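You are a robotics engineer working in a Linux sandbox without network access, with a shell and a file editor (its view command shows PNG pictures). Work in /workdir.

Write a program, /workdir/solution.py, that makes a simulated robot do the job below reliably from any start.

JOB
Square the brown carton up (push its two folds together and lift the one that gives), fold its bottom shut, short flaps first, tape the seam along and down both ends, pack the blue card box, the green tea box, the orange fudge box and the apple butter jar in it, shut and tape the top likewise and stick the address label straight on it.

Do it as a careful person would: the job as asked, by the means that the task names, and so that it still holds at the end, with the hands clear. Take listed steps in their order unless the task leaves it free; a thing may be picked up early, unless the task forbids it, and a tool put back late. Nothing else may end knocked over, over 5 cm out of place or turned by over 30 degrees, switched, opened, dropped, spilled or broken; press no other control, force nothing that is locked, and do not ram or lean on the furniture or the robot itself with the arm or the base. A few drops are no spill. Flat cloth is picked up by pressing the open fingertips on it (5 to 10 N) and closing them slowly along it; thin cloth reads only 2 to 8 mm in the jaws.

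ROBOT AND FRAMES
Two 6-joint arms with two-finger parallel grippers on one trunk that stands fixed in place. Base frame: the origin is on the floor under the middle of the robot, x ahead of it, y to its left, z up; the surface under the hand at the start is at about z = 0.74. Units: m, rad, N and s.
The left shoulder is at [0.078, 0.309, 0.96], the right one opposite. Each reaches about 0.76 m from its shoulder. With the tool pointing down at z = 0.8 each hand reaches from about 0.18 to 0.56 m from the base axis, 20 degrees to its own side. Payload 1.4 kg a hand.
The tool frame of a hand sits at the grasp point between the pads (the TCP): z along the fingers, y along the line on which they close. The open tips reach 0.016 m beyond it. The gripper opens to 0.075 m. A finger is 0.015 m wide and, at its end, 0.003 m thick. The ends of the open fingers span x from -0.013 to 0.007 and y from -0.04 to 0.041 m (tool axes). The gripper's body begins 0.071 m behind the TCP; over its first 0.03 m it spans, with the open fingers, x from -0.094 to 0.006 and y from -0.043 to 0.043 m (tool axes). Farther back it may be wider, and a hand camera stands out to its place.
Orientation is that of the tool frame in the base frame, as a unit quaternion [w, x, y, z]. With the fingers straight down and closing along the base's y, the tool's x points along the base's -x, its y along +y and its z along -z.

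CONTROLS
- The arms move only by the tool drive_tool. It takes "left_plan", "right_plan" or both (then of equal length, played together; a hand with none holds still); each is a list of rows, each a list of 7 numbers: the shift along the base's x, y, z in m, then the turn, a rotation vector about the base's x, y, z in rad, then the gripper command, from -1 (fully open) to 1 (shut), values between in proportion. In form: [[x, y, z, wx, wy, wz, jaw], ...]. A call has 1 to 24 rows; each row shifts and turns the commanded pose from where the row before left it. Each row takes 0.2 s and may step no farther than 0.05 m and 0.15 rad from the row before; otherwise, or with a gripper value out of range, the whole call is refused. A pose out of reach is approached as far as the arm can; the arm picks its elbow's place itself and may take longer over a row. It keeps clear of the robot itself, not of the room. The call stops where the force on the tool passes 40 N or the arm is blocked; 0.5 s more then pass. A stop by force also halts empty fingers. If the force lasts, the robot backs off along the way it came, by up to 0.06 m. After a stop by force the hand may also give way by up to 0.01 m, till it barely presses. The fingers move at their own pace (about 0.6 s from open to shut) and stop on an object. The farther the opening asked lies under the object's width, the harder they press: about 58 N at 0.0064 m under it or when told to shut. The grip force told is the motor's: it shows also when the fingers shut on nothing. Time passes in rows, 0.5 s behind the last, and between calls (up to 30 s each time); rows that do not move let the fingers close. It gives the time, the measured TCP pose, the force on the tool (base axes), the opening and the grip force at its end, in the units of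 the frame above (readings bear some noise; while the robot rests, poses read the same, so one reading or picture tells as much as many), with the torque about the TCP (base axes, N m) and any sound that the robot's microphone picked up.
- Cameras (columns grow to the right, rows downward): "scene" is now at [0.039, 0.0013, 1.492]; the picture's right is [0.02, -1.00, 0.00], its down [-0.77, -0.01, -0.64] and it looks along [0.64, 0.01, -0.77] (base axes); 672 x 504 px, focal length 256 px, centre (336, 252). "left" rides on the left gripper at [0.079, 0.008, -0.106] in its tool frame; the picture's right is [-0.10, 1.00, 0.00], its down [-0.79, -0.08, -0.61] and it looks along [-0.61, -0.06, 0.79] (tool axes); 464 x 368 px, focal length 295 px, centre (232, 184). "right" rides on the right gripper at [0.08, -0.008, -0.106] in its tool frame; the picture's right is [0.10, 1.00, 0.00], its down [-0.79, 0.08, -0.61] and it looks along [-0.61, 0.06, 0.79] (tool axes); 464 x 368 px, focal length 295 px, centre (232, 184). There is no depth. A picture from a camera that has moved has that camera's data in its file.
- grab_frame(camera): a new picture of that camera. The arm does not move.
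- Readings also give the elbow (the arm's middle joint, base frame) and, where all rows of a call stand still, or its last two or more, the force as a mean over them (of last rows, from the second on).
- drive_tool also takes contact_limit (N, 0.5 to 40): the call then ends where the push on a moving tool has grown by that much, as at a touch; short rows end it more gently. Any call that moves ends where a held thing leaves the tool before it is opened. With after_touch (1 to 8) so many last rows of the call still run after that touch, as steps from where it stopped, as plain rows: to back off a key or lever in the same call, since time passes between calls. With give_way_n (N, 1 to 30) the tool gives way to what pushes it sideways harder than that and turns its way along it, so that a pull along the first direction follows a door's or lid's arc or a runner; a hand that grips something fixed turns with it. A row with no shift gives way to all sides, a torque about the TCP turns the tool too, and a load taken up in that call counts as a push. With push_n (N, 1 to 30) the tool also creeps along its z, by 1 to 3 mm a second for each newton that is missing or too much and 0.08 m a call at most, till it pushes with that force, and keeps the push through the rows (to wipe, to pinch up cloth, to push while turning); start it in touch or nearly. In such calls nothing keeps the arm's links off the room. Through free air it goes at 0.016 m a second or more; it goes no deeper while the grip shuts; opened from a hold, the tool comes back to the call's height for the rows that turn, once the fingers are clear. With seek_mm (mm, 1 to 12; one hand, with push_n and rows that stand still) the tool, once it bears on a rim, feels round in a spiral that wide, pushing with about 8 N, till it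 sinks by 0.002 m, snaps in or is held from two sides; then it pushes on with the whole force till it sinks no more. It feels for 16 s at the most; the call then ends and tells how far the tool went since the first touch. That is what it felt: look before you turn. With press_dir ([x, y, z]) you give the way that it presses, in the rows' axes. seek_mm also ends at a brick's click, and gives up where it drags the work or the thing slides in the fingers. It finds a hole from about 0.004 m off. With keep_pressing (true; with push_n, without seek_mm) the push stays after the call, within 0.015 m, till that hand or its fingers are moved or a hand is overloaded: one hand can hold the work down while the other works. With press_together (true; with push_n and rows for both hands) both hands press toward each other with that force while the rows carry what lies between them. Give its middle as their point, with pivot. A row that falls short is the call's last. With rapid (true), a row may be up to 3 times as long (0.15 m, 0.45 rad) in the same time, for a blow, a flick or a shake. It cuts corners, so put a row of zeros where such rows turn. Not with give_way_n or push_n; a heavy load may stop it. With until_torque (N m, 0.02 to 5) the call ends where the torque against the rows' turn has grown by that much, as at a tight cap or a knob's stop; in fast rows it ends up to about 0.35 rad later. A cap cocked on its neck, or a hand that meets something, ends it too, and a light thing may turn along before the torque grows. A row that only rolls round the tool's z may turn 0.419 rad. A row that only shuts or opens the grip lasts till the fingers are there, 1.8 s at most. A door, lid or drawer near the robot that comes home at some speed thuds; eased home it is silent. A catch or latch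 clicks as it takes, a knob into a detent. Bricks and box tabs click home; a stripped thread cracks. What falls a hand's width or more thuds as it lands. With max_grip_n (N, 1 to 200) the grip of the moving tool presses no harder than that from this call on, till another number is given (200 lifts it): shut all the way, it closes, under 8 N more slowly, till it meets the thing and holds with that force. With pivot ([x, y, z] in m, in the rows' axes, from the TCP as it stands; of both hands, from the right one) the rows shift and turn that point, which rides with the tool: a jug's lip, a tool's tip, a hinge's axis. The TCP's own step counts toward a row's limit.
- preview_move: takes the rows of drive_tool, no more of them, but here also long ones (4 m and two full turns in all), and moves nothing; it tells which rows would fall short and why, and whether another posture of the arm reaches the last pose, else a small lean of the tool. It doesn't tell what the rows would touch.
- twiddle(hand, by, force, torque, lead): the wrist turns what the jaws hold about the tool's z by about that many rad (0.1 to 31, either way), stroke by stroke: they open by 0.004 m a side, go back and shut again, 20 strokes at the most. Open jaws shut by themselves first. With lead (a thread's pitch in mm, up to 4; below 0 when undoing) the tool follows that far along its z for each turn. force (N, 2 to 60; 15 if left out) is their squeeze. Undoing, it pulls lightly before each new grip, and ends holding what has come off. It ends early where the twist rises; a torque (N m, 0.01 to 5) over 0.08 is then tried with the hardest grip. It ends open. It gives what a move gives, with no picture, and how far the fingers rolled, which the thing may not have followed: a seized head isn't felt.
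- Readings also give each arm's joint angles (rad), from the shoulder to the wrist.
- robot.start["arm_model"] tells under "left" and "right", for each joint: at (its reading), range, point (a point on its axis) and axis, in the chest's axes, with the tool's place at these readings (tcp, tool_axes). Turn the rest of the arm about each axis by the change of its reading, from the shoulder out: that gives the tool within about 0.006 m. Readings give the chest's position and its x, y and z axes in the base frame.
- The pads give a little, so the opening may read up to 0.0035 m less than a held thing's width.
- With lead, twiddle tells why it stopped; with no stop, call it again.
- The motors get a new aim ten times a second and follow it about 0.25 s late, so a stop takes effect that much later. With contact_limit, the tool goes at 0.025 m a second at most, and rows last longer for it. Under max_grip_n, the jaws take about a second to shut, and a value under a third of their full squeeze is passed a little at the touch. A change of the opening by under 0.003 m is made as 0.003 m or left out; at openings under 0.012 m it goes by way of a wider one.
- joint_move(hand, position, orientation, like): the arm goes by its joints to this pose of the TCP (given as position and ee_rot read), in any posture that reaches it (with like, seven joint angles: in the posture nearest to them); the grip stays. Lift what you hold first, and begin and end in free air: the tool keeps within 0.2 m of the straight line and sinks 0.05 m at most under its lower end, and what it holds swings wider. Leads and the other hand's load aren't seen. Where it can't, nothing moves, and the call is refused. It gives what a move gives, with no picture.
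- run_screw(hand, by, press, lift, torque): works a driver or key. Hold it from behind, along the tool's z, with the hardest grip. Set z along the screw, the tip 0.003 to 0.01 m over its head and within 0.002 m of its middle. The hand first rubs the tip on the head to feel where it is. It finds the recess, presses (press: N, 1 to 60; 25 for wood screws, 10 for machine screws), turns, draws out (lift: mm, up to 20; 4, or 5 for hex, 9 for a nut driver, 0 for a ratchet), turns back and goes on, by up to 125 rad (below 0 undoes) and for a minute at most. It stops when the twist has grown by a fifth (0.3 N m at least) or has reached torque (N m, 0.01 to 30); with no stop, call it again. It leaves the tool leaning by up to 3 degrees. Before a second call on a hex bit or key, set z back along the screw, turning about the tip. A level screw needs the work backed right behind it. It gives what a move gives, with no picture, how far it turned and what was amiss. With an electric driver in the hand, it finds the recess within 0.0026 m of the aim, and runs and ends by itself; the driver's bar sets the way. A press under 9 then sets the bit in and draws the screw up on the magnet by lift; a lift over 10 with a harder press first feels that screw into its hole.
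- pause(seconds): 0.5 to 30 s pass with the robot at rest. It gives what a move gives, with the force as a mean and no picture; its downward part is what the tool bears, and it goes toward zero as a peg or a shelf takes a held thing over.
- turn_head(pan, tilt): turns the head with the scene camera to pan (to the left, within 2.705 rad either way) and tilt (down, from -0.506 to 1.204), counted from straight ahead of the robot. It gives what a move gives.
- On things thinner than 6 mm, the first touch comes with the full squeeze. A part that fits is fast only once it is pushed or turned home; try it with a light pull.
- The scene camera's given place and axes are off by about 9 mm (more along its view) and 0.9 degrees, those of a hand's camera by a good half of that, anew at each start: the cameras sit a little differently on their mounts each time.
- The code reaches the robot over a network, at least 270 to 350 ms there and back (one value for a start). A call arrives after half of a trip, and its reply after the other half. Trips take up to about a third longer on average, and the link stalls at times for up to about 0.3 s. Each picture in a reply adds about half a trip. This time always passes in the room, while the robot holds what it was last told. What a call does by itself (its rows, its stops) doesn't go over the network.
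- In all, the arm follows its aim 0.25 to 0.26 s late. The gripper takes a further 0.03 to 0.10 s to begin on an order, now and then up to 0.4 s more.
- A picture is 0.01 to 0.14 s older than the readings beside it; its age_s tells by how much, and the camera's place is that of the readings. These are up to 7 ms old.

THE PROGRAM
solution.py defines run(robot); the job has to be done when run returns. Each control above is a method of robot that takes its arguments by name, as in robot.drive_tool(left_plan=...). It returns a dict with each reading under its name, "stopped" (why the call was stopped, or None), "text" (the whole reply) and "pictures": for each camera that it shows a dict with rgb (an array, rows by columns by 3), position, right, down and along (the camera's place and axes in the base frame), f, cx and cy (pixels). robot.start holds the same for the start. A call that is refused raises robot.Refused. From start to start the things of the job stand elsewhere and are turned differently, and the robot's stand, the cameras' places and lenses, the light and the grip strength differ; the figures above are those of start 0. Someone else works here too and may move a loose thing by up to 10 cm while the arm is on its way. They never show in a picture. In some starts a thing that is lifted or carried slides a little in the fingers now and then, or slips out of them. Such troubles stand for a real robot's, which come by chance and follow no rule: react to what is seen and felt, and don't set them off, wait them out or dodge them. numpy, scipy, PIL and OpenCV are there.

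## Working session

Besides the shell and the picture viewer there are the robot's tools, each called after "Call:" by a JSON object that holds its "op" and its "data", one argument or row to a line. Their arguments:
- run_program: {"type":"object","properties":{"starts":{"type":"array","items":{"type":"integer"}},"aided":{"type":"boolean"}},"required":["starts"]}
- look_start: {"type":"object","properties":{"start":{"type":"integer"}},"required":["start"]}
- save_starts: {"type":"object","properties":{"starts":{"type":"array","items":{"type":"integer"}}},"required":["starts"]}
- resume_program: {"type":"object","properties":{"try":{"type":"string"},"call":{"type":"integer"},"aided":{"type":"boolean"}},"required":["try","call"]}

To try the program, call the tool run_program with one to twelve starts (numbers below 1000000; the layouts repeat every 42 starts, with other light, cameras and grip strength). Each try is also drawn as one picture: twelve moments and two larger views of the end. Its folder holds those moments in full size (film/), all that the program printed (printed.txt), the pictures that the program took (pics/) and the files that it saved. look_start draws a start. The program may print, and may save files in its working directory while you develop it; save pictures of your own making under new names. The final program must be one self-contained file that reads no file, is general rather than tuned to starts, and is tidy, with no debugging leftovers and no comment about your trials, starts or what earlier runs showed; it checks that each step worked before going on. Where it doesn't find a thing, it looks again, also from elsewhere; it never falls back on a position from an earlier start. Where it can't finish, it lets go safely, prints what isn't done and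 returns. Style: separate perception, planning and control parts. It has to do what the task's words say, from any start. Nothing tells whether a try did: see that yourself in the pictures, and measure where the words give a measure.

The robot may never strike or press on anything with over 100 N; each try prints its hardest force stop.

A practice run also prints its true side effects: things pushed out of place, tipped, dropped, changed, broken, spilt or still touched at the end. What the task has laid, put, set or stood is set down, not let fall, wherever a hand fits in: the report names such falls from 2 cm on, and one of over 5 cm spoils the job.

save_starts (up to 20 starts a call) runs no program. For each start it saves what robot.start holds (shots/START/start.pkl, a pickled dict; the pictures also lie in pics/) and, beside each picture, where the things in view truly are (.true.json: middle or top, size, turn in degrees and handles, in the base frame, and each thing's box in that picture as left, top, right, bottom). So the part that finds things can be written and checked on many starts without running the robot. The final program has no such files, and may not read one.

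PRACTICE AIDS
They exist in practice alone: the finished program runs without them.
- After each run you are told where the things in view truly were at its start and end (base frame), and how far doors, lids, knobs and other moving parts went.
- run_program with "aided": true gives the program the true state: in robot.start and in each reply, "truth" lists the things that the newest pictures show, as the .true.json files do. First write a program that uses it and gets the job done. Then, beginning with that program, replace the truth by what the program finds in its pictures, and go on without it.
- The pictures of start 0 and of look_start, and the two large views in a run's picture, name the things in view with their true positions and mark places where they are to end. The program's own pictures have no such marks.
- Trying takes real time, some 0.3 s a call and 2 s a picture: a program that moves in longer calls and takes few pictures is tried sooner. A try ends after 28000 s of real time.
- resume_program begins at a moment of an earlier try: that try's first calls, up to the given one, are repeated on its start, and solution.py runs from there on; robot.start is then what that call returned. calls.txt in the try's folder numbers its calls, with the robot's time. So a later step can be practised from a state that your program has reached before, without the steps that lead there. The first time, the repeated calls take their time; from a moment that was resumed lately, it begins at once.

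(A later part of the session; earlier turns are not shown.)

View /workdir/v/sq384.png

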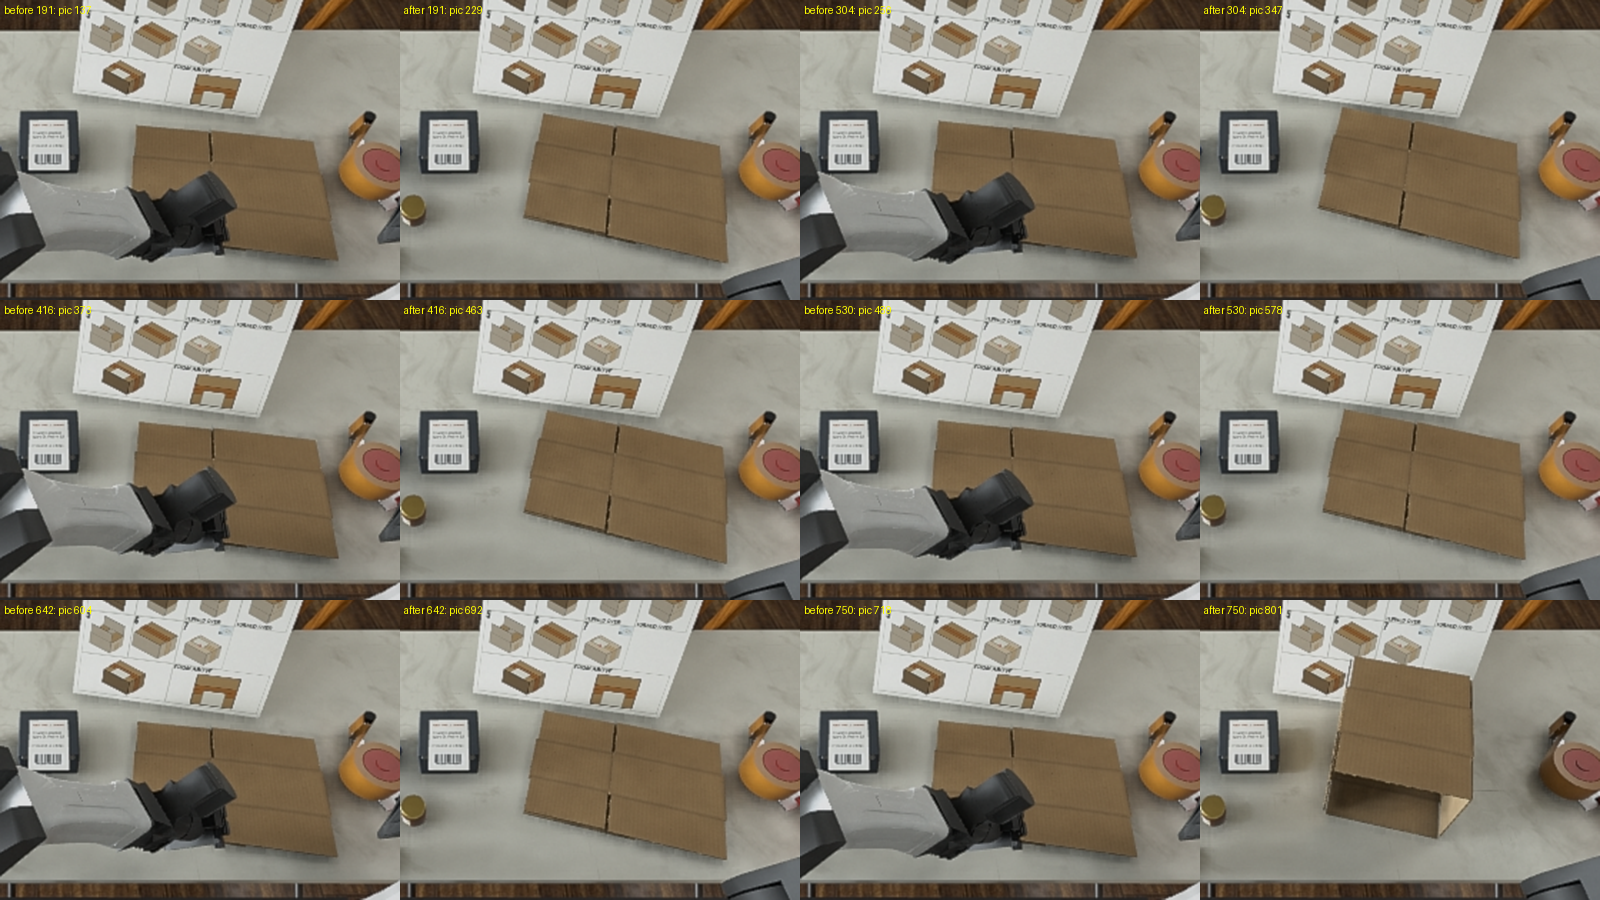

